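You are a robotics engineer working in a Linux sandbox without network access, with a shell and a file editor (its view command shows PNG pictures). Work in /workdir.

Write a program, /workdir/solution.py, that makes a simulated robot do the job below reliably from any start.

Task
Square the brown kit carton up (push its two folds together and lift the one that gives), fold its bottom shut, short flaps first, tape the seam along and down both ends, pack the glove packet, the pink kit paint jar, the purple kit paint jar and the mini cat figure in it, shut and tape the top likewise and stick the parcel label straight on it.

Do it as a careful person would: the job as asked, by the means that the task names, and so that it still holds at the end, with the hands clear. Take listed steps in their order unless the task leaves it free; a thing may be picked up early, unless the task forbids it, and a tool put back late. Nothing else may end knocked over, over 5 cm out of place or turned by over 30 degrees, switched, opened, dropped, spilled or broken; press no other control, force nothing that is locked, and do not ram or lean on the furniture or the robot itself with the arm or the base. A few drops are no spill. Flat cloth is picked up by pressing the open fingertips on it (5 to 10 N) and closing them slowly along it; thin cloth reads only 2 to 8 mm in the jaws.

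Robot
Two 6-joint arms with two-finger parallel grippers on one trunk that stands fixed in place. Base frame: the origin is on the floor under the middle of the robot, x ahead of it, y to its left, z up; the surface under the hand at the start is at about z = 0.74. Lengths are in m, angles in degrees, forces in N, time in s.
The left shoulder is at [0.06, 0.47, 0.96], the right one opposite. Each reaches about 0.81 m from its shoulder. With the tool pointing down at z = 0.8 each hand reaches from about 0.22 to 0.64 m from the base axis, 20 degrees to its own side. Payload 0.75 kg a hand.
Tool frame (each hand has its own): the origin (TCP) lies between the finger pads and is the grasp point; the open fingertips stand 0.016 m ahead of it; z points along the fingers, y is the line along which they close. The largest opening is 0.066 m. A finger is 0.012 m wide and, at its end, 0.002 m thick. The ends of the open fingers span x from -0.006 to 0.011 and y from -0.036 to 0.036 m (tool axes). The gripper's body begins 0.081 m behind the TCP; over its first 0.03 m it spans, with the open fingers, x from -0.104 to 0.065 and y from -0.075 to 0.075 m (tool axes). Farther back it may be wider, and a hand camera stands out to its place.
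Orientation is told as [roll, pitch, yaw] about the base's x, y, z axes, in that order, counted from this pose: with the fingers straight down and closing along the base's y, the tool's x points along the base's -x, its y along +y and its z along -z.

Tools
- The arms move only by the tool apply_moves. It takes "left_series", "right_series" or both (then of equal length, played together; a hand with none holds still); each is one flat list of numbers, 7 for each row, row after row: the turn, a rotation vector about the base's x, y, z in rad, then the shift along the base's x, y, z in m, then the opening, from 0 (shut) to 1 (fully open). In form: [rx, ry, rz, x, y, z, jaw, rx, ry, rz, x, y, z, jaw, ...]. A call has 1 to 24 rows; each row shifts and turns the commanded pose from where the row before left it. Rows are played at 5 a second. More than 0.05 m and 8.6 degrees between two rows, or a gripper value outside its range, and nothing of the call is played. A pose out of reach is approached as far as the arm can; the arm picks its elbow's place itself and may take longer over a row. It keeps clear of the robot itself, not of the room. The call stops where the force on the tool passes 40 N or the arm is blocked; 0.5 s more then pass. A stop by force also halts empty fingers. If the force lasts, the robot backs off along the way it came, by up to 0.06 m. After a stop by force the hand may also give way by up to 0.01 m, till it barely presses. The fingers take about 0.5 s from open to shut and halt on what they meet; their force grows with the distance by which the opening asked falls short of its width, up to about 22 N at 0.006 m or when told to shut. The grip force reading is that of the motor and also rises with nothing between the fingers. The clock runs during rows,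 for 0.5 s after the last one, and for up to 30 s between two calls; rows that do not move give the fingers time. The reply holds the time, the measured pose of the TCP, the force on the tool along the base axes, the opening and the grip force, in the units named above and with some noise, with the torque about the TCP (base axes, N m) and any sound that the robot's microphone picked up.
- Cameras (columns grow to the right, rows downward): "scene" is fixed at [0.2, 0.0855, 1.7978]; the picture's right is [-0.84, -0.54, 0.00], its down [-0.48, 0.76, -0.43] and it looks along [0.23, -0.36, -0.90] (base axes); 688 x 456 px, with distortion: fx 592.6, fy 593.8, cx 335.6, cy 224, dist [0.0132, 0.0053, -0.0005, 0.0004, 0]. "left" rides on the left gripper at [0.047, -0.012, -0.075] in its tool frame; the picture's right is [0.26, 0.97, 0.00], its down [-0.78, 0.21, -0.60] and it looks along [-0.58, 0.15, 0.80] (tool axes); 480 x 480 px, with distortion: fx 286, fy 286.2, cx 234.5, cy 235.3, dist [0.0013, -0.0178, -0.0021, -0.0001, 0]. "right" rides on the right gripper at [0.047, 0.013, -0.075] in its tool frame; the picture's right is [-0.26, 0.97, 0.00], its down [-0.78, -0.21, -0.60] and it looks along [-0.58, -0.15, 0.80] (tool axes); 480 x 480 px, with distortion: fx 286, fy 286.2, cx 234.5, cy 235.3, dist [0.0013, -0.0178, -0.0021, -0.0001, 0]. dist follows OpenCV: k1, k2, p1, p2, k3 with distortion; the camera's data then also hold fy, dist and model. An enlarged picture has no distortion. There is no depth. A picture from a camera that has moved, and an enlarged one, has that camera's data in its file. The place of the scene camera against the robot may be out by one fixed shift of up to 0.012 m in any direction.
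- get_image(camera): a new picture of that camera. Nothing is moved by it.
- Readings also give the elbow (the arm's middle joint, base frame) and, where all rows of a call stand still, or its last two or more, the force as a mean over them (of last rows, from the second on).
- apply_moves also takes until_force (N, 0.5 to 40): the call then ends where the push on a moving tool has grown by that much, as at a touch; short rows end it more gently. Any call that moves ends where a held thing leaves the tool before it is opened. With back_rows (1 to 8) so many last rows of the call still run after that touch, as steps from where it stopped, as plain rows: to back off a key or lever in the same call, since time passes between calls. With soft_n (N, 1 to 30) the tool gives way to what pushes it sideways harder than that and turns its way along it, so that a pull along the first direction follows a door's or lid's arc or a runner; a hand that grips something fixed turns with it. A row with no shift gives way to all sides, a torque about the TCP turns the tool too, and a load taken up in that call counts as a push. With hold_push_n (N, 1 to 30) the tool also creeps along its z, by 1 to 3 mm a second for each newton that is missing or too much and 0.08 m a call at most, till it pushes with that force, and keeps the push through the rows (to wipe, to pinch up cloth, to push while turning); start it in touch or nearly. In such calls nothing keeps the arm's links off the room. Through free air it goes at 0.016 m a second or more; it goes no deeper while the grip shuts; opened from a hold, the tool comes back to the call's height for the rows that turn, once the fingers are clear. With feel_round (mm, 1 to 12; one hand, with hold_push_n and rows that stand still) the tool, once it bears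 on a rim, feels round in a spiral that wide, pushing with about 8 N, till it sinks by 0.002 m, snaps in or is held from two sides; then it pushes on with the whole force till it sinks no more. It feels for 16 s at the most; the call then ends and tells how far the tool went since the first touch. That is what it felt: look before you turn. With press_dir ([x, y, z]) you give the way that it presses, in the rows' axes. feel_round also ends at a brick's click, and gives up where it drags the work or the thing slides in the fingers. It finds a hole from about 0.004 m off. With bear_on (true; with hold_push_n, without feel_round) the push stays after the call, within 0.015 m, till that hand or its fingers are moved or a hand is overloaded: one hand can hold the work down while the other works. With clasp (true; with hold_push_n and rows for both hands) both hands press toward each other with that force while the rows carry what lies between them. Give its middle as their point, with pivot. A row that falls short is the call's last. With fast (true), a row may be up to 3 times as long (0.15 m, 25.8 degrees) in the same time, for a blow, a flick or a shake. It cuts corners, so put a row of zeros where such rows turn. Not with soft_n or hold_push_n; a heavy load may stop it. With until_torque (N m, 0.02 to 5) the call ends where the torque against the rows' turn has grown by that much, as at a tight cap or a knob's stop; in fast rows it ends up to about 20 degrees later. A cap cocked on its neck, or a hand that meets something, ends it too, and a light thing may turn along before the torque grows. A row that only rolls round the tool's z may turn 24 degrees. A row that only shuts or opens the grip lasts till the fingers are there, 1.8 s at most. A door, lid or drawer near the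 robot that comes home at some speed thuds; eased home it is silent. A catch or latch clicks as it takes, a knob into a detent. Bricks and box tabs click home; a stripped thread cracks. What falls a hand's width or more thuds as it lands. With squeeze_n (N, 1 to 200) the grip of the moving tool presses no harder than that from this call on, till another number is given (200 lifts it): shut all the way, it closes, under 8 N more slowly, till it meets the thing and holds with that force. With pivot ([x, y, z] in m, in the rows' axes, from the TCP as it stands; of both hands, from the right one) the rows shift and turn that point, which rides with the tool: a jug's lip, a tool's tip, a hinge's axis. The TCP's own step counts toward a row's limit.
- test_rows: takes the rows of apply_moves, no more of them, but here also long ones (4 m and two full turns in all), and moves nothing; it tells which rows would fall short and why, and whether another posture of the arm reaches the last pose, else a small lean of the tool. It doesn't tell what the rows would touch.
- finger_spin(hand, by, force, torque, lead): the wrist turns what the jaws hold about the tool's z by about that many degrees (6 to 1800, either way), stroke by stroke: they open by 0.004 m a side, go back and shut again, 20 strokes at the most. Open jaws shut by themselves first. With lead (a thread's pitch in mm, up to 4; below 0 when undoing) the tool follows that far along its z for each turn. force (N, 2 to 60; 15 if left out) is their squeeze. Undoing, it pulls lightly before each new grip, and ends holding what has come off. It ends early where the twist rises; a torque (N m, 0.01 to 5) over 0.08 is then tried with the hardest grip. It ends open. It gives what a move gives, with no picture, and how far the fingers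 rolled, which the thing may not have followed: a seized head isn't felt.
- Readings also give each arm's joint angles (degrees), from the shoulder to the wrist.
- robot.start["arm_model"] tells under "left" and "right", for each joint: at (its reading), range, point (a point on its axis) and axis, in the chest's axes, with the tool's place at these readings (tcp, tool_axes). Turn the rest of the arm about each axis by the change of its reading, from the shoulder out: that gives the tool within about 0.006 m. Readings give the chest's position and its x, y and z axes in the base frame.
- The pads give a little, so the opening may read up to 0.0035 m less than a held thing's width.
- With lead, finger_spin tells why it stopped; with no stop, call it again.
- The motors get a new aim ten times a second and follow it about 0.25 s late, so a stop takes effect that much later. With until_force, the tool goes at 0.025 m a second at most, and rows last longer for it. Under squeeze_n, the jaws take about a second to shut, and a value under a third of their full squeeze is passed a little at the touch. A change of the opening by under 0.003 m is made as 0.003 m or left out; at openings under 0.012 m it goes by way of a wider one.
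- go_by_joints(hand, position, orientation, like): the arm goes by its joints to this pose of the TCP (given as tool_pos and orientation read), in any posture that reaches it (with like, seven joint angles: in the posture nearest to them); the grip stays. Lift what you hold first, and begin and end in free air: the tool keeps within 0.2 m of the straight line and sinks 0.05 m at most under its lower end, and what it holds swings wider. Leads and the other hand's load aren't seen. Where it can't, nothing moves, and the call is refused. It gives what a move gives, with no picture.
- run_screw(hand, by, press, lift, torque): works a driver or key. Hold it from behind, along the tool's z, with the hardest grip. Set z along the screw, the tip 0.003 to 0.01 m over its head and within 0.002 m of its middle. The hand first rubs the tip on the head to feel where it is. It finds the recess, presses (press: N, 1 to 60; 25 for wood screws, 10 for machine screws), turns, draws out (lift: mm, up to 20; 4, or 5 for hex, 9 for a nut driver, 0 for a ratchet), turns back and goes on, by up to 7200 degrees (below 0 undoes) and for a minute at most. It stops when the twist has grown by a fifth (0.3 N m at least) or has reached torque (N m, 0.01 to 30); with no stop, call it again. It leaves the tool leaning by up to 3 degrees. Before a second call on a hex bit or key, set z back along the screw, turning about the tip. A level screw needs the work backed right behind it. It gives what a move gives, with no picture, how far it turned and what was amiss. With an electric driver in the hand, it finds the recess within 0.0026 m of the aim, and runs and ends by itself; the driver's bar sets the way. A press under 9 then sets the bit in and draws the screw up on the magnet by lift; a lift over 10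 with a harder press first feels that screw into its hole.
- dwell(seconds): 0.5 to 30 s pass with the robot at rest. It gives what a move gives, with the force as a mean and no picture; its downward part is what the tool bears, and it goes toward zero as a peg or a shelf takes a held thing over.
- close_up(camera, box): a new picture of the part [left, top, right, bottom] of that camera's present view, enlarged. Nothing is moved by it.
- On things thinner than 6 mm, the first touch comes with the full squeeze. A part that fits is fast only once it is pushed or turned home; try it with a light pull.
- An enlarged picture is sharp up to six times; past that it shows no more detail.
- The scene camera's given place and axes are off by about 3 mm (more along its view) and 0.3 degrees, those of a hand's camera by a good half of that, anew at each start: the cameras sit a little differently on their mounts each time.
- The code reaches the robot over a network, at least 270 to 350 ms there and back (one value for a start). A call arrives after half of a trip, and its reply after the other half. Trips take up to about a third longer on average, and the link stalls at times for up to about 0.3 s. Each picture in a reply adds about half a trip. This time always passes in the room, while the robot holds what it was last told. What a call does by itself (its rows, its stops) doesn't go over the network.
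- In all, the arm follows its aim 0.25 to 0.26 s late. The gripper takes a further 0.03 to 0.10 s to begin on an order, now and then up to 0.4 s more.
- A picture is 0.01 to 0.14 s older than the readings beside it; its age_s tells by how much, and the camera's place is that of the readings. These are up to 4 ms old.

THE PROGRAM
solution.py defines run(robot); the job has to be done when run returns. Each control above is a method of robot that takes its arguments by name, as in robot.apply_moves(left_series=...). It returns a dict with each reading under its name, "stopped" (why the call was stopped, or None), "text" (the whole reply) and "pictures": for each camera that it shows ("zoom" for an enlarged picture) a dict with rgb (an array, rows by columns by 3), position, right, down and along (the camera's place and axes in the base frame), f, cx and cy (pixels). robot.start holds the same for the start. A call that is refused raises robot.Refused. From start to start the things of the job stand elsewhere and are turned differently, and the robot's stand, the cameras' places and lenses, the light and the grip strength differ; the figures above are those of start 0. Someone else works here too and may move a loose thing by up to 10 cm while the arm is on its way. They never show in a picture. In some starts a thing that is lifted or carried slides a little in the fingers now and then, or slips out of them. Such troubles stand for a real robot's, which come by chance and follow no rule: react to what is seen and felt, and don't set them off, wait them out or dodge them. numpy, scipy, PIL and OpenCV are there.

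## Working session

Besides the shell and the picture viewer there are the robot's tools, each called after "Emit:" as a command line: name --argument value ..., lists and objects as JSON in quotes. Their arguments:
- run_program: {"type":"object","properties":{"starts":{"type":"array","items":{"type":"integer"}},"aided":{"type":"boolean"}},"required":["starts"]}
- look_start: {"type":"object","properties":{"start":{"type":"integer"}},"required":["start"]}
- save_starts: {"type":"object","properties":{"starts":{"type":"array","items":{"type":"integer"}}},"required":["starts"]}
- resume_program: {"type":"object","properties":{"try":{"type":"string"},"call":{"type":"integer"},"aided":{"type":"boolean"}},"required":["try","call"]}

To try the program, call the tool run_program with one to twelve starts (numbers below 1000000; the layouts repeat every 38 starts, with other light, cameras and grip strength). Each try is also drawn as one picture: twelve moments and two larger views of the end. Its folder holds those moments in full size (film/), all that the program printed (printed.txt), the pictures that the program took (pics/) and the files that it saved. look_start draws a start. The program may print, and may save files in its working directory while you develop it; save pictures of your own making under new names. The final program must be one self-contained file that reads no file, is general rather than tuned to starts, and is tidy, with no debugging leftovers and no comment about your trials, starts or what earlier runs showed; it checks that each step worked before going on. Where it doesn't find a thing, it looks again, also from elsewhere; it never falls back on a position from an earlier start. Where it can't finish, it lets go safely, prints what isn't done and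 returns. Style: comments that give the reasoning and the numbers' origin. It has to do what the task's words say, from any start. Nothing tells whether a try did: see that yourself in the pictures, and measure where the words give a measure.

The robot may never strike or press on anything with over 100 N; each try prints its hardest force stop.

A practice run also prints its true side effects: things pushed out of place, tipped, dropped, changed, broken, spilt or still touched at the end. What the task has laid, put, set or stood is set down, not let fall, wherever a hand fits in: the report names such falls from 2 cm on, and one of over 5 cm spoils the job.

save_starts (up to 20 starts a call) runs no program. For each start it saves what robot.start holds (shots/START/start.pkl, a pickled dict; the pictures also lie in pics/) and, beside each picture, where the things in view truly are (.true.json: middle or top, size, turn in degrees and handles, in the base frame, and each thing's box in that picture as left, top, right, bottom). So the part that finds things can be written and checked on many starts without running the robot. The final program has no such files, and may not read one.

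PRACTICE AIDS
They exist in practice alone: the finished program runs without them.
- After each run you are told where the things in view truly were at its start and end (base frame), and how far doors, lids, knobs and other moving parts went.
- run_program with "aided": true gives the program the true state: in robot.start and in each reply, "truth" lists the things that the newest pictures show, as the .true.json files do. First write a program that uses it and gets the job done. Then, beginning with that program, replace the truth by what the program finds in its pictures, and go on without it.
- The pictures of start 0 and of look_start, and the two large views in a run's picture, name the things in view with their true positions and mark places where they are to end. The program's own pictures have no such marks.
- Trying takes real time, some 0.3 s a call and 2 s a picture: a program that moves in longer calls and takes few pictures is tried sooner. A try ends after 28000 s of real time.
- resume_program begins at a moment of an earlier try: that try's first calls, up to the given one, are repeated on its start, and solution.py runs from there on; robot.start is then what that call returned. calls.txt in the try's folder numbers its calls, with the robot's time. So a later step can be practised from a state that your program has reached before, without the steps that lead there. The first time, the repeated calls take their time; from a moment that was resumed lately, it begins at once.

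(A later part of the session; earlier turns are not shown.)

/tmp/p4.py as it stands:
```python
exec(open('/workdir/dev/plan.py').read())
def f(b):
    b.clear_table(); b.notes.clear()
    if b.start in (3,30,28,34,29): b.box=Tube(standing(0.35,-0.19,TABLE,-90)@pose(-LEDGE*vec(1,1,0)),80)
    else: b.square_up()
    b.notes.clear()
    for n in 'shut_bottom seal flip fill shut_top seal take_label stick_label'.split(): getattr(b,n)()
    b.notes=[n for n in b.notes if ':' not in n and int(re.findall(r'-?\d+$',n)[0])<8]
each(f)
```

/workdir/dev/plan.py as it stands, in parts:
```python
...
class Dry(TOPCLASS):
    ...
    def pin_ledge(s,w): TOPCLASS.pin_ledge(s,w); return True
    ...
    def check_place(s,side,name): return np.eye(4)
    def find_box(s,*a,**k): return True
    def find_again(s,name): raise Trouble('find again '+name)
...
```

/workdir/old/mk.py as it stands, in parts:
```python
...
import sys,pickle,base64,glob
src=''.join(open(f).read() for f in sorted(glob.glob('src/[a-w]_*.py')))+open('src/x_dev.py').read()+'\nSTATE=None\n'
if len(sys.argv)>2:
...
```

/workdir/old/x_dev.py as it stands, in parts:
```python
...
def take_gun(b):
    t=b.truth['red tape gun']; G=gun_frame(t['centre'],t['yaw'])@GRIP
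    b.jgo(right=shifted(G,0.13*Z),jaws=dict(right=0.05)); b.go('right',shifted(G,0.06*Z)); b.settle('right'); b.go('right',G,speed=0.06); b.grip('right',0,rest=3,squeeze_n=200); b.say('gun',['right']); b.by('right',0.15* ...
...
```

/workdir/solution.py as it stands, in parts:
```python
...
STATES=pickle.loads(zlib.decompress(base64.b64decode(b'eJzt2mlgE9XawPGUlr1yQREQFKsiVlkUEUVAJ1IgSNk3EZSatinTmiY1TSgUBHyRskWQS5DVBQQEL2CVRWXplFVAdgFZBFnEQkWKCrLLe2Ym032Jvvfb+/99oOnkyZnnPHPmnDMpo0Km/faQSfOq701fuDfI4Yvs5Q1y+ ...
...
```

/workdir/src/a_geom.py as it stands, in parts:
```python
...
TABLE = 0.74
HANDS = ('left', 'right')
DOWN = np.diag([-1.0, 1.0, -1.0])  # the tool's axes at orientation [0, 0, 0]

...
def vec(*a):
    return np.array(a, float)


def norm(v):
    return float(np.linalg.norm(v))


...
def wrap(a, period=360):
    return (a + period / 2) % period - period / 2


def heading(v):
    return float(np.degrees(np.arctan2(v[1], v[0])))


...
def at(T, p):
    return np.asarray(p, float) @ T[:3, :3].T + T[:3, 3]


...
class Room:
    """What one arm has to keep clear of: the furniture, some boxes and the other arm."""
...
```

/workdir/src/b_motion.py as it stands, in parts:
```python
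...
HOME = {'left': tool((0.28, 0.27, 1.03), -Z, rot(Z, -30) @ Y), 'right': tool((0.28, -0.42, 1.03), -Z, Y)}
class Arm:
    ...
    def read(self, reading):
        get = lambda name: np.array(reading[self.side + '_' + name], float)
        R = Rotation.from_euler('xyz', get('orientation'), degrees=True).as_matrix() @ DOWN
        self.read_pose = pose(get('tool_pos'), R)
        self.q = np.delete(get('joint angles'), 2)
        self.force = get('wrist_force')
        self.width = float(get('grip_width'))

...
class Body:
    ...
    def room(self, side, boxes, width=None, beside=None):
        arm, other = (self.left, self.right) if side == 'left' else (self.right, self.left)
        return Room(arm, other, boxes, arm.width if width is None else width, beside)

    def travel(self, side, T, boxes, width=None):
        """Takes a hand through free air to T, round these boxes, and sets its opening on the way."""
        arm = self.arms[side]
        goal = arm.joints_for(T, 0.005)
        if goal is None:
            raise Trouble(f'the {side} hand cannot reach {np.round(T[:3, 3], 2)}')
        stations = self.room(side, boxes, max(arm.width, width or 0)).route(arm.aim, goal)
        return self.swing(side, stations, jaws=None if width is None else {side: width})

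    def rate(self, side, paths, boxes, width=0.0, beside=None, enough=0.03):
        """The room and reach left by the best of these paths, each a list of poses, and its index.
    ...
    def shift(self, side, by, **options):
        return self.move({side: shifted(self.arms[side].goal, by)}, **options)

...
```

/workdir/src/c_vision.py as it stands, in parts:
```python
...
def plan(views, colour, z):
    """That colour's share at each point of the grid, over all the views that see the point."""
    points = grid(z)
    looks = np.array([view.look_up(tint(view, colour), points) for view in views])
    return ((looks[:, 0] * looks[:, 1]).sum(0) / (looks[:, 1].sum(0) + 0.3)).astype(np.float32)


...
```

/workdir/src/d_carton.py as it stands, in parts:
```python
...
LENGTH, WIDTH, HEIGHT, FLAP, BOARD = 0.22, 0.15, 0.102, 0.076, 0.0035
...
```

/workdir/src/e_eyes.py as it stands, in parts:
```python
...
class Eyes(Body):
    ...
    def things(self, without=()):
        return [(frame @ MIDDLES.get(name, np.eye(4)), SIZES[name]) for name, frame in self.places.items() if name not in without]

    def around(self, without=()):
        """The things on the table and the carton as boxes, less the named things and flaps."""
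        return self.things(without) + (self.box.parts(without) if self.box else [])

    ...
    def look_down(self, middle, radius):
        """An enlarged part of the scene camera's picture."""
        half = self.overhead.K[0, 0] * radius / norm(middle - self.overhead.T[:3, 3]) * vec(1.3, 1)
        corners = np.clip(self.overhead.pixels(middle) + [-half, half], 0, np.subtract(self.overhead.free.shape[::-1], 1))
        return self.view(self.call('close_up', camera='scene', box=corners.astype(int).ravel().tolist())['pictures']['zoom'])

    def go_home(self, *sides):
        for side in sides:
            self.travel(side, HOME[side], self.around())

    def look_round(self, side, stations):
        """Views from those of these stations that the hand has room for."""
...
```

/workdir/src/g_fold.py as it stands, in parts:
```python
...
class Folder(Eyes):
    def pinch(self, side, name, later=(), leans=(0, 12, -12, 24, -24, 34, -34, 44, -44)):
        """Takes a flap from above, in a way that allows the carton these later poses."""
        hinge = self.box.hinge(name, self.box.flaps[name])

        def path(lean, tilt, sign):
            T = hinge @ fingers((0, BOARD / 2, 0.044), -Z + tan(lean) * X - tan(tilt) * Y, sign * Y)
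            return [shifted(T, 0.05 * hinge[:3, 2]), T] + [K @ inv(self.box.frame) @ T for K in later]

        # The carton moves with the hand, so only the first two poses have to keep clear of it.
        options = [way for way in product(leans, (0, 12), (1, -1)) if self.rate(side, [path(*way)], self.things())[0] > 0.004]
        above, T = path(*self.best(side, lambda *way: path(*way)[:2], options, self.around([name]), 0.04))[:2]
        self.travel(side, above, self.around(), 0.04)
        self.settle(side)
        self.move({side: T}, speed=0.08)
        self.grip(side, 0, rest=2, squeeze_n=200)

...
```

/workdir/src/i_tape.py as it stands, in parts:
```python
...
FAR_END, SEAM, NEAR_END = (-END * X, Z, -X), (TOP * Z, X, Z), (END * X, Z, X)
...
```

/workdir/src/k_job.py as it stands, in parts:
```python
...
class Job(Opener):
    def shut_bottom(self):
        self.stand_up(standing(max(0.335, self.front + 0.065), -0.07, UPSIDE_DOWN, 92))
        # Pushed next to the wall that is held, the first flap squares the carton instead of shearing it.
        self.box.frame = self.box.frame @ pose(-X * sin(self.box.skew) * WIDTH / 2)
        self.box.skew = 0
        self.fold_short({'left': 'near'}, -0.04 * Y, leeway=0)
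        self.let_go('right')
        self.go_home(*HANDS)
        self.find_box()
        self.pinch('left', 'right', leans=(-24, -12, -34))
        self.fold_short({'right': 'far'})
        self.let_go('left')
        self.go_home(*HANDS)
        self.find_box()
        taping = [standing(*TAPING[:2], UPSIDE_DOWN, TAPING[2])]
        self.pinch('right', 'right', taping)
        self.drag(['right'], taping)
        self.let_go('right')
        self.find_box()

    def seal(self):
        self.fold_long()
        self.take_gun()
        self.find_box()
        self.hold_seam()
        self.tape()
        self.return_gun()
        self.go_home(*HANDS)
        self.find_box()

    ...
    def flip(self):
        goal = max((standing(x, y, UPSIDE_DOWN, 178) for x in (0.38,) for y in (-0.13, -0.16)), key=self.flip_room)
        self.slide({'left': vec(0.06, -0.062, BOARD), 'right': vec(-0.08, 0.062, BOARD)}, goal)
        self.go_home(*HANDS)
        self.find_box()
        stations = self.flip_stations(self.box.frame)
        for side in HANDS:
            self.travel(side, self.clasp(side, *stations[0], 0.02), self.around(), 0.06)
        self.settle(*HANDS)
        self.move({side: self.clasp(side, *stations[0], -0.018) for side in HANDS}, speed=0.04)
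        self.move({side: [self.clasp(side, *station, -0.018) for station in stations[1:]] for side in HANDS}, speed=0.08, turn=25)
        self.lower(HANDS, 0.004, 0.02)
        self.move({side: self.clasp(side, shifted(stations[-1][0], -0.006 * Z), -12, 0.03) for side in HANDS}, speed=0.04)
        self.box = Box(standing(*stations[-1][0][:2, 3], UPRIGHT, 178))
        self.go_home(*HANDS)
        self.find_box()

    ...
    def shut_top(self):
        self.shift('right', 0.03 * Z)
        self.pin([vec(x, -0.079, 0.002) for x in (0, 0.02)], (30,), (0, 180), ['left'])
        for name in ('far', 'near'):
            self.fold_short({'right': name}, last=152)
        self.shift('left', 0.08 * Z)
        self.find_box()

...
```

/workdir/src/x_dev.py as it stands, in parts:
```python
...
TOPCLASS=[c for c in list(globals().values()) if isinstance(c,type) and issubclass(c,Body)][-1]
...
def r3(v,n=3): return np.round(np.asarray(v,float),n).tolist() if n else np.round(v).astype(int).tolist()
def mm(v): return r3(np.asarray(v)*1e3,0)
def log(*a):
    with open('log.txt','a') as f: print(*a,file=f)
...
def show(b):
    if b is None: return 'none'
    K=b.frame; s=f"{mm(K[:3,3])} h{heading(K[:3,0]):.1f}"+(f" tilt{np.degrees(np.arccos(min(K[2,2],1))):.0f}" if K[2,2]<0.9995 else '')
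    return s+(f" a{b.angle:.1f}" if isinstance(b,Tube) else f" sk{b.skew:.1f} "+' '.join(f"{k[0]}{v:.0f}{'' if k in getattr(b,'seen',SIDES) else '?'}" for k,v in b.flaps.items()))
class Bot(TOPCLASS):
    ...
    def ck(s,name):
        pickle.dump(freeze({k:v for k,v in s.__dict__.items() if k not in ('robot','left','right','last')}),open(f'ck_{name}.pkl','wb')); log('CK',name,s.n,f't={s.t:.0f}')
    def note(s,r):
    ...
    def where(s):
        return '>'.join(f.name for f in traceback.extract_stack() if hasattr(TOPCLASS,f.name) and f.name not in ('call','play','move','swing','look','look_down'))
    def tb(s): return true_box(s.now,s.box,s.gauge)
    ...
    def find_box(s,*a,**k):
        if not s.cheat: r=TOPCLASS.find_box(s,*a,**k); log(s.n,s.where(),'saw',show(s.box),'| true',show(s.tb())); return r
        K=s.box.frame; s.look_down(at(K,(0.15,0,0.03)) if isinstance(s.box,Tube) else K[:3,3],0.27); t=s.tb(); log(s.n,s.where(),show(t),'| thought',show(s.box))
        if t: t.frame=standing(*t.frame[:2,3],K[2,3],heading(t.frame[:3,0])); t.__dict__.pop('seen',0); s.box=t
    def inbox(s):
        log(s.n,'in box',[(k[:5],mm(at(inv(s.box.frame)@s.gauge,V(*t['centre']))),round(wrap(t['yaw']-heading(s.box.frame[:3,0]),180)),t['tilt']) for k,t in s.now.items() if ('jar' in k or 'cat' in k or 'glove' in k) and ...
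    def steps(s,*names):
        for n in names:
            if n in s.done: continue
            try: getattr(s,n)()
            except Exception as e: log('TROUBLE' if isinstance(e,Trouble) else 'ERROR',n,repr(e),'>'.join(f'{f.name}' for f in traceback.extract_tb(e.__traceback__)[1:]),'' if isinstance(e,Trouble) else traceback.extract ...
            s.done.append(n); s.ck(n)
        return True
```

```bash
cd /workdir; python3 - <<'E'
p='src/g_fold.py'; s=open(p).read()
s=s.replace('''        options = [way for way in product(leans, (0, 12), (1, -1)) if self.rate(side, [path(*way)], self.things())[0] > 0.004]''','''        options = [way for way in product(leans, (0, 12), (1, -1))
                   if self.rate(side, [path(*way)], self.things(), beside=[HOME[OTHER[side]]])[0] > 0.004]''')
open(p,'w').write(s)
p='src/a_geom.py'; s=open(p).read()
s=s.replace("HANDS = ('left', 'right')\n","HANDS, OTHER = ('left', 'right'), {'left': 'right', 'right': 'left'}\n")
open(p,'w').write(s)
p='src/b_motion.py'; s=open(p).read()
s=s.replace('''        arm, other = (self.left, self.right) if side == 'left' else (self.right, self.left)
        return Room(arm, other, boxes,''','''        arm = self.arms[side]
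        return Room(arm, self.arms[OTHER[side]], boxes,''')
open(p,'w').write(s)
p='src/k_job.py'; s=open(p).read()
s=s.replace("'left': vec(0.06, -0.062, BOARD)","'left': vec(0.095, -0.06, BOARD)")
open(p,'w').write(s)
E
(OMP_NUM_THREADS=1 timeout 570 python3 /tmp/p4.py | sed 's/best>best/best/; s/pinch.[lr][0-9]* //g; s/bend.[lr][1-9][0-9] //g; s/hold_s.l[1-9][0-9] //g; s/slide.[lr][1-9][0-9] //g; s/pin.[lr][1-9][0-9] //g; s/[lr]:[a-z]*[0-9]* //g')
```

```text
0 bend.r7 bend.l5 bend.r6  [496 calls 2675 rows 17s]
1 bend.r7 bend.l5 bend.r6  [455 calls 2457 rows 14s]
2 bend.r7 bend.l5 bend.r6  [461 calls 2455 rows 16s]
3 bend.l9 bend.r7 bend.l5 bend.r6 TROUBLE the left hand has no room in take_label>best [405 calls 2104 rows 13s]
4 bend.r7 bend.l5 bend.r6  [449 calls 2457 rows 14s]
5 bend.r7 bend.l5 bend.r6  [456 calls 2473 rows 16s]
6 bend.r7 bend.l5 bend.r6  [418 calls 2267 rows 13s]
7 bend.r7 bend.l5 bend.r6  [496 calls 2657 rows 18s]
8 bend.r7 bend.l5 bend.r6  [479 calls 2524 rows 15s]
9 bend.r7 bend.l5 bend.r6  [470 calls 2479 rows 14s]
10 TROUBLE the table cannot be cleared for the carton in clear_table [36 calls 138 rows 1s]
11 bend.r7 bend.l5 bend.r6  [457 calls 2480 rows 15s]
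12 bend.r7 bend.l5 bend.r6  [456 calls 2419 rows 13s]
13 bend.r7 bend.l5 bend.r6  [459 calls 2483 rows 13s]
14 bend.r7 bend.l5 bend.r6  [472 calls 2509 rows 16s]
15 bend.r7 bend.l5 bend.r6  [489 calls 2659 rows 15s]
16 bend.r7 bend.l5 bend.r6 take_l.l4  [467 calls 2566 rows 17s]
17 bend.l9 bend.r7 bend.l5 bend.r6 TROUBLE the left hand has no room in take_label>best [439 calls 2281 rows 15s]
18 bend.r7 bend.l5 bend.r6  [448 calls 2439 rows 16s]
19 bend.r7 bend.l5 bend.r6  [471 calls 2484 rows 16s]
20 bend.r7 bend.l5 bend.r6  [438 calls 2357 rows 14s]
21 bend.r7 bend.l5 bend.r6  [442 calls 2379 rows 16s]
22 bend.r7 bend.l5 bend.r6  [430 calls 2367 rows 17s]
23 bend.r7 bend.l5 bend.r6  [469 calls 2486 rows 16s]
24 bend.r7 bend.l5 bend.r6  [496 calls 2691 rows 15s]
25 bend.r7 bend.l5 bend.r6  [443 calls 2394 rows 15s]
26 bend.r7 bend.l5 bend.r6  [445 calls 2436 rows 15s]
27 bend.r7 bend.l5 bend.r6  [455 calls 2467 rows 16s]
28 bend.r7 bend.l5 bend.r6  [411 calls 2270 rows 15s]
29 bend.r7 bend.l5 bend.r6  [423 calls 2329 rows 15s]
30 bend.l9 bend.r7 bend.l5 bend.r6 TROUBLE the left hand has no room in take_label>best [416 calls 2164 rows 13s]
31 bend.r7 bend.l5 bend.r6  [484 calls 2628 rows 18s]
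32 bend.r7 bend.l5 bend.r6  [508 calls 2735 rows 18s]
33 bend.r7 bend.l5 bend.r6  [498 calls 2715 rows 16s]
34 bend.r7 bend.l5 bend.r6  [406 calls 2171 rows 13s]
35 bend.r7 bend.l5 bend.r6  [425 calls 2322 rows 13s]
36 bend.r7 bend.l5 bend.r6  [444 calls 2394 rows 13s]
37 bend.l9 bend.r7 bend.l5 bend.r6 TROUBLE the left hand has no room in take_label>best [462 calls 2498 rows 17s]
```

```bash
cd /workdir; python3 - <<'E'
p='src/x_dev.py'; s=open(p).read()
s=s.replace("K=s.box.frame; s.look_down(at(K,(0.15,0,0.03)) if isinstance(s.box,Tube) else K[:3,3],0.27); t=s.tb(); log(s.n,s.where(),show(t),'| thought',show(s.box))",
"s.go_home(*HANDS); K=s.box.frame; s.look_down(at(K,(0.15,0,0.03)) if isinstance(s.box,Tube) else K[:3,3],0.27 if isinstance(s.box,Tube) else 0.22); t=s.tb(); log(s.n,s.where()[:-9],show(t),'' if t is None else f'd{mm((t.frame-K)[:2,3])},{wrap(heading(t.frame[:3,0])-heading(K[:3,0])):.0f}')")
s=s.replace("    def inbox(s):","""    def pin_ledge(s,w): r=TOPCLASS.pin_ledge(s,w); log(s.n,'pin',w,r,r3(s.height*1e3,1),mm(s.left.lag)); return r
    def pinch(s,side,name,*a,**k):
        r=TOPCLASS.pinch(s,side,name,*a,**k)
        if not 0.0015<s.arms[side].width<0.005: log(s.n,'PINCH',side,name,s.arms[side].width)
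        return r
    def roll(s,face,along,slope,off):
        r=TOPCLASS.roll(s,face,along,slope,off); k='FSN'[[face is f for f in (FAR_END,SEAM,NEAR_END)].index(True)]
        s.tag+=(' '+k if off>0.015 else '')+''.join(f" {'' if x=='rip' else x}{along*1e3:.0f}" for x in r); return r
    def tape(s):
        s.tag=''
        try: TOPCLASS.tape(s)
        finally: log(s.n,'tape',s.tag)
    def seal_bottom(s): s.seal()
    def seal_top(s): s.seal()
    def inbox(s):""")
s=s.replace("s.done.append(n); s.ck(n)","s.done.append(n); s.ck(n)")
s=s.replace("log('CK',name,s.n,f't={s.t:.0f}')","open('cks.txt','a').write(f'{name} {s.n} {s.t:.0f}\\n')")
s+="ALL='survey clear_table square_up shut_bottom seal_bottom flip fill shut_top seal_top take_label stick_label'.split()\n"
open(p,'w').write(s)
p='src/k_job.py'; s=open(p).read()
s=s.replace("        self.take_gun()\n        self.find_box()\n","        self.find_box()\n        self.take_gun()\n")
s=s.replace("        self.go_home(*HANDS)\n        self.find_box()\n","        self.find_box()\n")
open(p,'w').write(s)
p='src/j_open.py'; s=open(p).read()
s=s.replace("            self.go_home(*HANDS)\n            self.find_box()\n","            self.find_box()\n")
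open(p,'w').write(s)
p='src/e_eyes.py'; s=open(p).read()
s=s.replace("""            self.travel(side, HOME[side], self.around())

""","""            if norm(self.arms[side].goal - HOME[side]) > 0.001:
                self.travel(side, HOME[side], self.around())

""")
open(p,'w').write(s)
p='dev/plan.py'; s=open(p).read()
s=s.replace("def find_box(s,*a,**k): return True","def find_box(s,*a,**k): s.go_home(*HANDS); return True")
open(p,'w').write(s)
p='src/k_job.py'; s=open(p).read()
s=s.replace("        self.shift('right', 0.03 * Z)\n","")
open(p,'w').write(s)
E
cat > exp/f3.py <<'E'
def run(robot):
    b=Bot(robot,STATES); b.steps(*ALL)
E
python3 dev/mk.py exp/f3.py; OMP_NUM_THREADS=1 timeout 570 python3 /tmp/p4.py 35 0 | cut -c1-400; cat dev/logs.sh
```

```text
35 bend.r7 bend.l7  [437 calls 2459 rows 15s]
0 bend.r7 bend.l7  [505 calls 2745 rows 18s]
#!/bin/bash
# logs.sh [run prefix] [lines]
r=${1:-$(ls runs | sort | tail -1 | cut -d_ -f1)}
for d in $(ls -d runs/${r}* | sort -V); do echo "== $d"; tail -${2:-60} $d/log.txt | cut -c1-${W:-220}; done
```

Emit:
run_program --starts '[1,4,5,7,20,35]' --aided true

```text
start 1: the program ran to its end; ended at 837 s after 488 calls; force stops 18, the hardest at 55 N; side effects: pk gun is still touched; kit carton left bottom is still touched; picture: runs/082_start1/film.png
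truly, at the start (base frame, m): brown kit carton middle [0.492, -0.237, 0.742], turned -112.0 degrees; glove packet middle [0.354, 0.099, 0.753], turned 71.0 degrees; brown kit carton inside top [0.45, -0.22, 0.818], turned -112.0 degrees; kit paint jar middle [0.335, -0.077, 0.765], turned -112.0 degrees; kit paint jar middle [0.38, 0.191, 0.765], turned -3.0 degrees; mini cat figure middle [0.491, 0.069, 0.778], turned 104.0 degrees; parcel label middle [0.483, 0.2, 0.815], turned -108.0 degrees; brown kit carton back bottom flap middle [0.354, -0.343, 0.751], turned to 0.0 degrees (shut 90.0, open 0.0); brown kit carton front bottom flap middle [0.409, -0.204, 0.742], turned to 0.0 degrees (shut 90.0, open 0.0); brown kit carton left bottom flap middle [0.426, -0.173, 0.748], turned to 0.0 degrees (shut 90.0, open 0.0); label feeder middle [0.507, 0.192, 0.777], turned -108.0 degrees; brown kit carton back wall middle [0.437, -0.376, 0.751], turned to 178.0 degrees (shut 90.0, open 0.0); brown kit carton left wall middle [0.505, -0.204, 0.748], turned to 2.0 degrees (shut 90.0, open 0.0); brown kit carton back top flap middle [0.52, -0.409, 0.751], turned to 0.0 degrees (shut 90.0, open 0.0); brown kit carton left top flap middle [0.584, -0.235, 0.748], turned to 0.0 degrees (shut 90.0, open 0.0); brown kit carton front top flap middle [0.575, -0.269, 0.742], turned to 0.0 degrees (shut 90.0, open 0.0)
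truly, at the end (base frame, m): brown kit carton middle [0.342, -0.287, 0.871], turned -21.0 degrees; glove packet middle [0.378, 0.353, 0.753], turned 180.0 degrees; brown kit carton inside top [0.367, -0.215, 0.916], turned -21.0 degrees; kit paint jar middle [0.601, 0.376, 0.765], turned -1.0 degrees; kit paint jar middle [0.38, 0.191, 0.765], turned -3.0 degrees; parcel label middle [0.483, 0.2, 0.815], turned -108.0 degrees; brown kit carton back bottom flap middle [0.384, -0.166, 0.951], turned to 39.9 degrees (shut 90.0, open 0.0); brown kit carton left bottom flap middle [0.262, -0.176, 0.95], turned to 3.1 degrees (shut 90.0, open 0.0); red tape gun middle [0.623, -0.264, 1.028], turned 107.0 degrees; brown kit carton back wall middle [0.397, -0.144, 0.872], turned to 90.3 degrees (shut 90.0, open 0.0); brown kit carton front bottom flap middle [0.348, -0.26, 0.947], turned to 47.2 degrees (shut 90.0, open 0.0); brown kit carton left wall middle [0.265, -0.176, 0.865], turned to 89.7 degrees (shut 90.0, open 0.0); brown kit carton right bottom flap middle [0.47, -0.254, 0.962], turned to -1.3 degrees (shut 90.0, open 0.0); brown kit carton back top flap middle [0.4, -0.149, 0.783], turned to 6.5 degrees (shut 90.0, open 0.0); brown kit carton left top flap middle [0.269, -0.177, 0.78], turned to -1.4 degrees (shut 90.0, open 0.0); brown kit carton right wall middle [0.474, -0.255, 0.877], turned to 89.7 degrees (shut 90.0, open 0.0)
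truly, parts that move: brown kit carton back bottom flap turns from 90 (shut) to 0 (open) degrees: 0 at the start, -8.9 to 67 on the way, 39.9 at the end; brown kit carton front bottom flap turns from 90 (shut) to 0 (open) degrees: 0 at the start, -6.4 to 81.6 on the way, 47.2 at the end; brown kit carton left bottom flap turns from 90 (shut) to 0 (open) degrees: 0 at the start, -15.8 to 14.2 on the way, 3.1 at the end; brown kit carton back wall turns from 90 (shut) to 0 (open) degrees: 178 at the start, 45 to 178 on the way, 90.3 at the end; brown kit carton left wall turns from 90 (shut) to 0 (open) degrees: 2 at the start, 2 to 135 on the way, 89.7 at the end; brown kit carton back top flap turns from 90 (shut) to 0 (open) degrees: 0 at the start, 0 to 16.3 on the way, 6.5 at the end; brown kit carton left top flap turns from 90 (shut) to 0 (open) degrees: 0 at the start, -9.5 to 0 on the way, -1.4 at the end; brown kit carton front top flap turns from 90 (shut) to 0 (open) degrees: 0 at the start, -1 to 14.2 on the way, 0.9 at the end

start 4: the program ran to its end; ended at 427 s after 231 calls; force stops 4, the hardest at 50 N; side effects: kit carton back bottom is still touched; kit carton front bottom is still touched; kit carton left bottom is still touched; picture: runs/082_start4/film.png
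truly, at the start (base frame, m): glove packet middle [0.406, 0.068, 0.753], turned -18.0 degrees; brown kit carton inside top [0.427, -0.156, 0.818], turned -118.0 degrees; kit paint jar middle [0.506, 0.037, 0.765], turned -179.0 degrees; kit paint jar middle [0.345, 0.178, 0.765], turned 126.0 degrees; mini cat figure middle [0.316, 0.018, 0.778], turned 3.0 degrees; parcel label middle [0.479, 0.243, 0.815], turned -89.0 degrees; label feeder middle [0.505, 0.243, 0.777], turned -89.0 degrees; brown kit carton left bottom flap middle [0.408, -0.106, 0.748], turned to 0.0 degrees (shut 90.0, open 0.0); brown kit carton front bottom flap middle [0.388, -0.136, 0.742], turned to 0.0 degrees (shut 90.0, open 0.0); brown kit carton back bottom flap middle [0.319, -0.268, 0.751], turned to 0.0 degrees (shut 90.0, open 0.0); brown kit carton left wall middle [0.483, -0.146, 0.748], turned to 2.0 degrees (shut 90.0, open 0.0); brown kit carton back wall middle [0.397, -0.31, 0.751], turned to 178.0 degrees (shut 90.0, open 0.0); brown kit carton left top flap middle [0.558, -0.185, 0.748], turned to 0.0 degrees (shut 90.0, open 0.0); brown kit carton front top flap middle [0.545, -0.218, 0.742], turned to 0.0 degrees (shut 90.0, open 0.0); brown kit carton back top flap middle [0.476, -0.351, 0.751], turned to 0.0 degrees (shut 90.0, open 0.0)
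truly, at the end (base frame, m): brown kit carton middle [0.344, -0.193, 0.866], turned -44.0 degrees; glove packet middle [0.341, 0.403, 0.753], turned 0.0 degrees; brown kit carton inside top [0.396, -0.137, 0.911], turned -44.0 degrees; kit paint jar middle [0.442, 0.428, 0.765], turned 61.0 degrees; kit paint jar middle [0.345, 0.178, 0.765], turned 126.0 degrees; mini cat figure middle [0.526, 0.428, 0.778], turned 63.0 degrees; parcel label middle [0.479, 0.243, 0.815], turned -89.0 degrees; brown kit carton front bottom flap middle [0.37, -0.165, 0.917], turned to 89.2 degrees (shut 90.0, open 0.0); brown kit carton back bottom flap middle [0.426, -0.112, 0.921], turned to 83.8 degrees (shut 90.0, open 0.0); brown kit carton left bottom flap middle [0.318, -0.062, 0.951], turned to 1.3 degrees (shut 90.0, open 0.0); brown kit carton back wall middle [0.452, -0.084, 0.866], turned to 91.5 degrees (shut 90.0, open 0.0); brown kit carton left wall middle [0.317, -0.061, 0.866], turned to 88.5 degrees (shut 90.0, open 0.0); brown kit carton right bottom flap middle [0.478, -0.215, 0.951], turned to 1.4 degrees (shut 90.0, open 0.0); brown kit carton right wall middle [0.479, -0.216, 0.866], turned to 88.5 degrees (shut 90.0, open 0.0); brown kit carton front top flap middle [0.347, -0.189, 0.778], turned to 7.1 degrees (shut 90.0, open 0.0); brown kit carton back top flap middle [0.45, -0.087, 0.778], turned to 6.2 degrees (shut 90.0, open 0.0)
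truly, parts that move: brown kit carton left bottom flap turns from 90 (shut) to 0 (open) degrees: 0 at the start, 0 to 13.1 on the way, 1.3 at the end; brown kit carton front bottom flap turns from 90 (shut) to 0 (open) degrees: 0 at the start, -8.5 to 89.2 on the way, 89.2 at the end; brown kit carton back bottom flap turns from 90 (shut) to 0 (open) degrees: 0 at the start, -7.9 to 83.8 on the way, 83.8 at the end; brown kit carton left wall turns from 90 (shut) to 0 (open) degrees: 2 at the start, 2 to 135 on the way, 88.5 at the end; brown kit carton back wall turns from 90 (shut) to 0 (open) degrees: 178 at the start, 45 to 178 on the way, 91.5 at the end; brown kit carton left top flap turns from 90 (shut) to 0 (open) degrees: 0 at the start, -10.5 to 0 on the way, -1.4 at the end; brown kit carton front top flap turns from 90 (shut) to 0 (open) degrees: 0 at the start, 0 to 16.5 on the way, 7.1 at the end; brown kit carton back top flap turns from 90 (shut) to 0 (open) degrees: 0 at the start, 0 to 17.7 on the way, 6.2 at the end

start 5: the program ran to its end; ended at 766 s after 450 calls; force stops 7, the hardest at 47 N; side effects: kit carton is still touched; kit carton left is still touched; kit carton back bottom is still touched; pk gun is still touched; picture: runs/082_start5/film.png
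truly, at the start (base frame, m): brown kit carton middle [0.424, -0.156, 0.742], turned -90.0 degrees; glove packet middle [0.295, 0.053, 0.753], turned 60.0 degrees; brown kit carton inside top [0.379, -0.155, 0.818], turned -90.0 degrees; kit paint jar middle [0.433, 0.094, 0.765], turned -130.0 degrees; kit paint jar middle [0.581, -0.019, 0.765], turned 121.0 degrees; mini cat figure middle [0.489, 0.275, 0.778], turned 71.0 degrees; parcel label middle [0.6, 0.133, 0.815], turned -95.0 degrees; brown kit carton back bottom flap middle [0.335, -0.305, 0.751], turned to 0.0 degrees (shut 90.0, open 0.0); brown kit carton front bottom flap middle [0.335, -0.155, 0.742], turned to 0.0 degrees (shut 90.0, open 0.0); brown kit carton back wall middle [0.424, -0.305, 0.751], turned to 178.0 degrees (shut 90.0, open 0.0); brown kit carton left bottom flap middle [0.339, -0.12, 0.748], turned to 0.0 degrees (shut 90.0, open 0.0); brown kit carton left wall middle [0.424, -0.12, 0.748], turned to 2.0 degrees (shut 90.0, open 0.0); brown kit carton back top flap middle [0.512, -0.306, 0.751], turned to 0.0 degrees (shut 90.0, open 0.0); brown kit carton front top flap middle [0.513, -0.156, 0.742], turned to 0.0 degrees (shut 90.0, open 0.0); brown kit carton left top flap middle [0.509, -0.121, 0.748], turned to 0.0 degrees (shut 90.0, open 0.0)
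truly, at the end (base frame, m): brown kit carton middle [0.261, -0.176, 0.866], turned -38.0 degrees; glove packet middle [0.437, 0.402, 0.753], turned -180.0 degrees; brown kit carton inside top [0.309, -0.116, 0.911], turned -38.0 degrees; kit paint jar middle [0.329, 0.429, 0.765], turned -90.0 degrees; kit paint jar middle [0.557, 0.43, 0.765], turned -142.0 degrees; mini cat figure middle [0.489, 0.275, 0.778], turned 71.0 degrees; parcel label middle [0.6, 0.133, 0.815], turned -95.0 degrees; brown kit carton back bottom flap middle [0.332, -0.072, 0.943], turned to 46.8 degrees (shut 90.0, open 0.0); brown kit carton front bottom flap middle [0.28, -0.152, 0.94], turned to 53.7 degrees (shut 90.0, open 0.0); brown kit carton right bottom flap middle [0.393, -0.183, 0.951], turned to -0.5 degrees (shut 90.0, open 0.0); red tape gun middle [0.466, -0.222, 1.012], turned 172.0 degrees; brown kit carton back wall middle [0.349, -0.05, 0.866], turned to 86.7 degrees (shut 90.0, open 0.0); brown kit carton left bottom flap middle [0.218, -0.044, 0.951], turned to -0.1 degrees (shut 90.0, open 0.0); brown kit carton right wall middle [0.393, -0.183, 0.866], turned to 93.3 degrees (shut 90.0, open 0.0); brown kit carton left wall middle [0.218, -0.044, 0.866], turned to 93.3 degrees (shut 90.0, open 0.0); brown kit carton back top flap middle [0.35, -0.05, 0.778], turned to -1.0 degrees (shut 90.0, open 0.0)
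truly, parts that move: brown kit carton back bottom flap turns from 90 (shut) to 0 (open) degrees: 0 at the start, -5.4 to 79.2 on the way, 46.8 at the end; brown kit carton front bottom flap turns from 90 (shut) to 0 (open) degrees: 0 at the start, -6.8 to 92.2 on the way, 53.7 at the end; brown kit carton back wall turns from 90 (shut) to 0 (open) degrees: 178 at the start, 45 to 178 on the way, 86.7 at the end; brown kit carton left bottom flap turns from 90 (shut) to 0 (open) degrees: 0 at the start, -1.3 to 5 on the way, -0.1 at the end; brown kit carton left wall turns from 90 (shut) to 0 (open) degrees: 2 at the start, 2 to 135 on the way, 93.3 at the end; brown kit carton back top flap turns from 90 (shut) to 0 (open) degrees: 0 at the start, -4.1 to 1.3 on the way, -1 at the end; brown kit carton front top flap turns from 90 (shut) to 0 (open) degrees: 0 at the start, 0 to 9.2 on the way, 1.6 at the end; brown kit carton left top flap turns from 90 (shut) to 0 (open) degrees: 0 at the start, -0.5 to 0 on the way, -0.3 at the end

start 7: the program ran to its end; ended at 568 s after 320 calls; force stops 10, the hardest at 55 N; side effects: none; picture: runs/082_start7/film.png
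truly, at the start (base frame, m): brown kit carton middle [0.417, -0.251, 0.742], turned -78.0 degrees; glove packet middle [0.494, -0.038, 0.753], turned 94.0 degrees; brown kit carton inside top [0.374, -0.26, 0.818], turned -78.0 degrees; kit paint jar middle [0.52, 0.164, 0.765], turned -27.0 degrees; kit paint jar middle [0.619, -0.094, 0.765], turned -123.0 degrees; mini cat figure middle [0.375, 0.024, 0.778], turned 122.0 degrees; parcel label middle [0.617, 0.068, 0.815], turned -84.0 degrees; brown kit carton left wall middle [0.41, -0.217, 0.748], turned to 2.0 degrees (shut 90.0, open 0.0); brown kit carton left bottom flap middle [0.327, -0.234, 0.748], turned to 0.0 degrees (shut 90.0, open 0.0); brown kit carton front bottom flap middle [0.33, -0.269, 0.742], turned to 0.0 degrees (shut 90.0, open 0.0); brown kit carton back wall middle [0.448, -0.398, 0.751], turned to 178.0 degrees (shut 90.0, open 0.0); brown kit carton back bottom flap middle [0.361, -0.416, 0.751], turned to 0.0 degrees (shut 90.0, open 0.0); brown kit carton left top flap middle [0.493, -0.199, 0.748], turned to 0.0 degrees (shut 90.0, open 0.0); brown kit carton front top flap middle [0.504, -0.233, 0.742], turned to 0.0 degrees (shut 90.0, open 0.0); brown kit carton back top flap middle [0.535, -0.38, 0.751], turned to 0.0 degrees (shut 90.0, open 0.0); red tape gun middle [0.487, -0.636, 0.769], turned -10.0 degrees
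truly, at the end (base frame, m): brown kit carton middle [0.476, -0.186, 0.742], turned -109.0 degrees; glove packet middle [0.6, 0.35, 0.753], turned -151.0 degrees; brown kit carton inside top [0.434, -0.171, 0.819], turned -109.0 degrees; kit paint jar middle [0.37, 0.375, 0.765], turned 12.0 degrees; kit paint jar middle [0.453, 0.303, 0.765], turned 26.0 degrees; mini cat figure middle [0.453, 0.377, 0.778], turned 145.0 degrees; parcel label middle [0.617, 0.068, 0.815], turned -84.0 degrees; brown kit carton right bottom flap middle [0.336, -0.334, 0.744], turned to 0.0 degrees (shut 90.0, open 0.0); brown kit carton back bottom flap middle [0.343, -0.299, 0.751], turned to 0.0 degrees (shut 90.0, open 0.0); brown kit carton back wall middle [0.427, -0.328, 0.751], turned to 178.0 degrees (shut 90.0, open 0.0); brown kit carton back top flap middle [0.511, -0.356, 0.751], turned to 0.0 degrees (shut 90.0, open 0.0); brown kit carton front bottom flap middle [0.392, -0.157, 0.742], turned to -0.0 degrees (shut 90.0, open 0.0); red tape gun middle [0.487, -0.636, 0.769], turned -10.0 degrees; brown kit carton left bottom flap middle [0.407, -0.125, 0.748], turned to 0.4 degrees (shut 90.0, open 0.0)
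truly, parts that move: brown kit carton left wall turns from 90 (shut) to 0 (open) degrees: 2 at the start, 2 to 2 on the way, 2 at the end; brown kit carton left bottom flap turns from 90 (shut) to 0 (open) degrees: 0 at the start, 0 to 0.5 on the way, 0.4 at the end; brown kit carton front bottom flap turns from 90 (shut) to 0 (open) degrees: 0 at the start, 0 to 0 on the way, -0 at the end; brown kit carton back wall turns from 90 (shut) to 0 (open) degrees: 178 at the start, 178 to 178 on the way, 178 at the end; brown kit carton back bottom flap turns from 90 (shut) to 0 (open) degrees: 0 at the start, 0 to 0 on the way, 0 at the end; brown kit carton left top flap turns from 90 (shut) to 0 (open) degrees: 0 at the start, 0 to 0 on the way, 0 at the end; brown kit carton front top flap turns from 90 (shut) to 0 (open) degrees: 0 at the start, 0 to 0 on the way, 0 at the end; brown kit carton back top flap turns from 90 (shut) to 0 (open) degrees: 0 at the start, 0 to 0 on the way, 0 at the end

start 20: the program ran to its end; ended at 514 s after 281 calls; force stops 12, the hardest at 49 N; side effects: none; picture: runs/082_start20/film.png
truly, at the start (base frame, m): brown kit carton middle [0.464, -0.145, 0.742], turned -104.0 degrees; glove packet middle [0.346, 0.185, 0.753], turned 166.0 degrees; brown kit carton inside top [0.42, -0.134, 0.818], turned -104.0 degrees; kit paint jar middle [0.467, 0.113, 0.765], turned 133.0 degrees; kit paint jar middle [0.564, 0.289, 0.765], turned 110.0 degrees; mini cat figure middle [0.475, 0.025, 0.778], turned 101.0 degrees; parcel label middle [0.63, 0.152, 0.815], turned -70.0 degrees; brown kit carton left bottom flap middle [0.39, -0.09, 0.748], turned to 0.0 degrees (shut 90.0, open 0.0); brown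 kit carton front bottom flap middle [0.377, -0.123, 0.742], turned to 0.0 degrees (shut 90.0, open 0.0); brown kit carton left wall middle [0.472, -0.11, 0.748], turned to 2.0 degrees (shut 90.0, open 0.0); brown kit carton back bottom flap middle [0.341, -0.268, 0.751], turned to 0.0 degrees (shut 90.0, open 0.0); brown kit carton back wall middle [0.427, -0.29, 0.751], turned to 178.0 degrees (shut 90.0, open 0.0); brown kit carton left top flap middle [0.555, -0.131, 0.748], turned to 0.0 degrees (shut 90.0, open 0.0); brown kit carton front top flap middle [0.55, -0.166, 0.742], turned to 0.0 degrees (shut 90.0, open 0.0); label feeder middle [0.655, 0.161, 0.777], turned -70.0 degrees; brown kit carton back top flap middle [0.514, -0.312, 0.751], turned to 0.0 degrees (shut 90.0, open 0.0)
truly, at the end (base frame, m): brown kit carton middle [0.304, -0.253, 0.852], turned 35.0 degrees; glove packet middle [0.346, 0.185, 0.753], turned 166.0 degrees; kit paint jar middle [0.363, 0.45, 0.765], turned -169.0 degrees; kit paint jar middle [0.564, 0.289, 0.765], turned 110.0 degrees; mini cat figure middle [0.445, 0.454, 0.778], turned -4.0 degrees; parcel label middle [0.63, 0.152, 0.815], turned -70.0 degrees; brown kit carton left bottom flap middle [0.402, -0.288, 0.963], turned to -0.8 degrees (shut 90.0, open 0.0); brown kit carton front bottom flap middle [0.355, -0.326, 0.852], turned to -1.1 degrees (shut 90.0, open 0.0); brown kit carton left wall middle [0.352, -0.219, 0.963], turned to 80.9 degrees (shut 90.0, open 0.0); brown kit carton left top flap middle [0.303, -0.149, 0.962], turned to 0.7 degrees (shut 90.0, open 0.0); brown kit carton front top flap middle [0.249, -0.183, 0.851], turned to -6.2 degrees (shut 90.0, open 0.0); brown kit carton back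 bottom flap middle [0.481, -0.236, 0.853], turned to -1.2 degrees (shut 90.0, open 0.0); brown kit carton back wall middle [0.429, -0.164, 0.853], turned to 99.1 degrees (shut 90.0, open 0.0); red tape gun middle [0.479, -0.511, 0.769], turned -10.0 degrees; brown kit carton right wall middle [0.381, -0.198, 0.742], turned to 80.9 degrees (shut 90.0, open 0.0); brown kit carton back top flap middle [0.377, -0.092, 0.853], turned to 1.1 degrees (shut 90.0, open 0.0)
truly, parts that move: brown kit carton left bottom flap turns from 90 (shut) to 0 (open) degrees: 0 at the start, -1.1 to 0.5 on the way, -0.8 at the end; brown kit carton front bottom flap turns from 90 (shut) to 0 (open) degrees: 0 at the start, -11.3 to 0.4 on the way, -1.1 at the end; brown kit carton left wall turns from 90 (shut) to 0 (open) degrees: 2 at the start, 2 to 135 on the way, 80.9 at the end; brown kit carton back bottom flap turns from 90 (shut) to 0 (open) degrees: 0 at the start, -4.1 to 0.2 on the way, -1.2 at the end; brown kit carton back wall turns from 90 (shut) to 0 (open) degrees: 178 at the start, 45 to 178 on the way, 99.1 at the end; brown kit carton left top flap turns from 90 (shut) to 0 (open) degrees: 0 at the start, 0 to 0.8 on the way, 0.7 at the end; brown kit carton front top flap turns from 90 (shut) to 0 (open) degrees: 0 at the start, -11.8 to 1 on the way, -6.2 at the end; brown kit carton back top flap turns from 90 (shut) to 0 (open) degrees: 0 at the start, -1.1 to 1.4 on the way, 1.1 at the end

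start 35: the program ran to its end; ended at 478 s after 255 calls; force stops 0; side effects: pk gun is still touched; picture: runs/082_start35/film.png
truly, at the start (base frame, m): brown kit carton middle [0.474, -0.105, 0.742], turned -90.0 degrees; glove packet middle [0.44, 0.348, 0.753], turned 91.0 degrees; brown kit carton inside top [0.429, -0.105, 0.818], turned -90.0 degrees; kit paint jar middle [0.566, 0.042, 0.765], turned 7.0 degrees; kit paint jar middle [0.497, 0.235, 0.765], turned 35.0 degrees; mini cat figure middle [0.352, 0.304, 0.778], turned -99.0 degrees; parcel label middle [0.594, 0.195, 0.815], turned -90.0 degrees; brown kit carton left bottom flap middle [0.389, -0.07, 0.748], turned to 0.0 degrees (shut 90.0, open 0.0); brown kit carton front bottom flap middle [0.385, -0.105, 0.742], turned to 0.0 degrees (shut 90.0, open 0.0); label feeder middle [0.62, 0.195, 0.777], turned -90.0 degrees; brown kit carton back bottom flap middle [0.385, -0.255, 0.751], turned to 0.0 degrees (shut 90.0, open 0.0); brown kit carton left wall middle [0.474, -0.07, 0.748], turned to 2.0 degrees (shut 90.0, open 0.0); brown kit carton back wall middle [0.474, -0.255, 0.751], turned to 178.0 degrees (shut 90.0, open 0.0); brown kit carton left top flap middle [0.559, -0.07, 0.748], turned to 0.0 degrees (shut 90.0, open 0.0)
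truly, at the end (base frame, m): brown kit carton middle [0.622, -0.693, 0.884], turned 23.0 degrees; glove packet middle [0.44, 0.348, 0.753], turned 91.0 degrees; kit paint jar middle [0.367, 0.443, 0.765], turned -113.0 degrees; kit paint jar middle [0.497, 0.235, 0.765], turned 35.0 degrees; mini cat figure middle [0.352, 0.304, 0.778], turned -99.0 degrees; parcel label middle [0.594, 0.195, 0.815], turned -90.0 degrees; red tape gun middle [0.482, -0.519, 0.84], turned 11.0 degrees; brown kit carton left bottom flap middle [0.514, -0.647, 0.812], turned to 1.1 degrees (shut 90.0, open 0.0); brown kit carton front bottom flap middle [0.587, -0.611, 0.883], turned to 1.1 degrees (shut 90.0, open 0.0); brown kit carton left wall middle [0.547, -0.725, 0.812], turned to 67.1 degrees (shut 90.0, open 0.0); brown kit carton back bottom flap middle [0.641, -0.588, 0.742], turned to 0.7 degrees (shut 90.0, open 0.0); brown kit carton right bottom flap middle [0.716, -0.56, 0.812], turned to 4.5 degrees (shut 90.0, open 0.0); brown kit carton back wall middle [0.676, -0.67, 0.742], turned to 112.9 degrees (shut 90.0, open 0.0); brown kit carton left top flap middle [0.581, -0.803, 0.812], turned to 1.3 degrees (shut 90.0, open 0.0); brown kit carton front top flap middle [0.658, -0.774, 0.884], turned to -0.4 degrees (shut 90.0, open 0.0); brown kit carton right wall middle [0.752, -0.637, 0.813], turned to 67.1 degrees (shut 90.0, open 0.0)
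truly, parts that move: brown kit carton left bottom flap turns from 90 (shut) to 0 (open) degrees: 0 at the start, 0 to 13.1 on the way, 1.1 at the end; brown kit carton front bottom flap turns from 90 (shut) to 0 (open) degrees: 0 at the start, -10.4 to 2.8 on the way, 1.1 at the end; brown kit carton back bottom flap turns from 90 (shut) to 0 (open) degrees: 0 at the start, -8.1 to 2.6 on the way, 0.7 at the end; brown kit carton left wall turns from 90 (shut) to 0 (open) degrees: 2 at the start, 2 to 135 on the way, 67.1 at the end; brown kit carton back wall turns from 90 (shut) to 0 (open) degrees: 178 at the start, 45 to 178 on the way, 112.9 at the end; brown kit carton left top flap turns from 90 (shut) to 0 (open) degrees: 0 at the start, -10.8 to 2.2 on the way, 1.3 at the end; brown kit carton back top flap turns from 90 (shut) to 0 (open) degrees: 0 at the start, 0 to 18.2 on the way, 6.4 at the end; brown kit carton front top flap turns from 90 (shut) to 0 (open) degrees: 0 at the start, -9.4 to 7.4 on the way, -0.4 at the end
```

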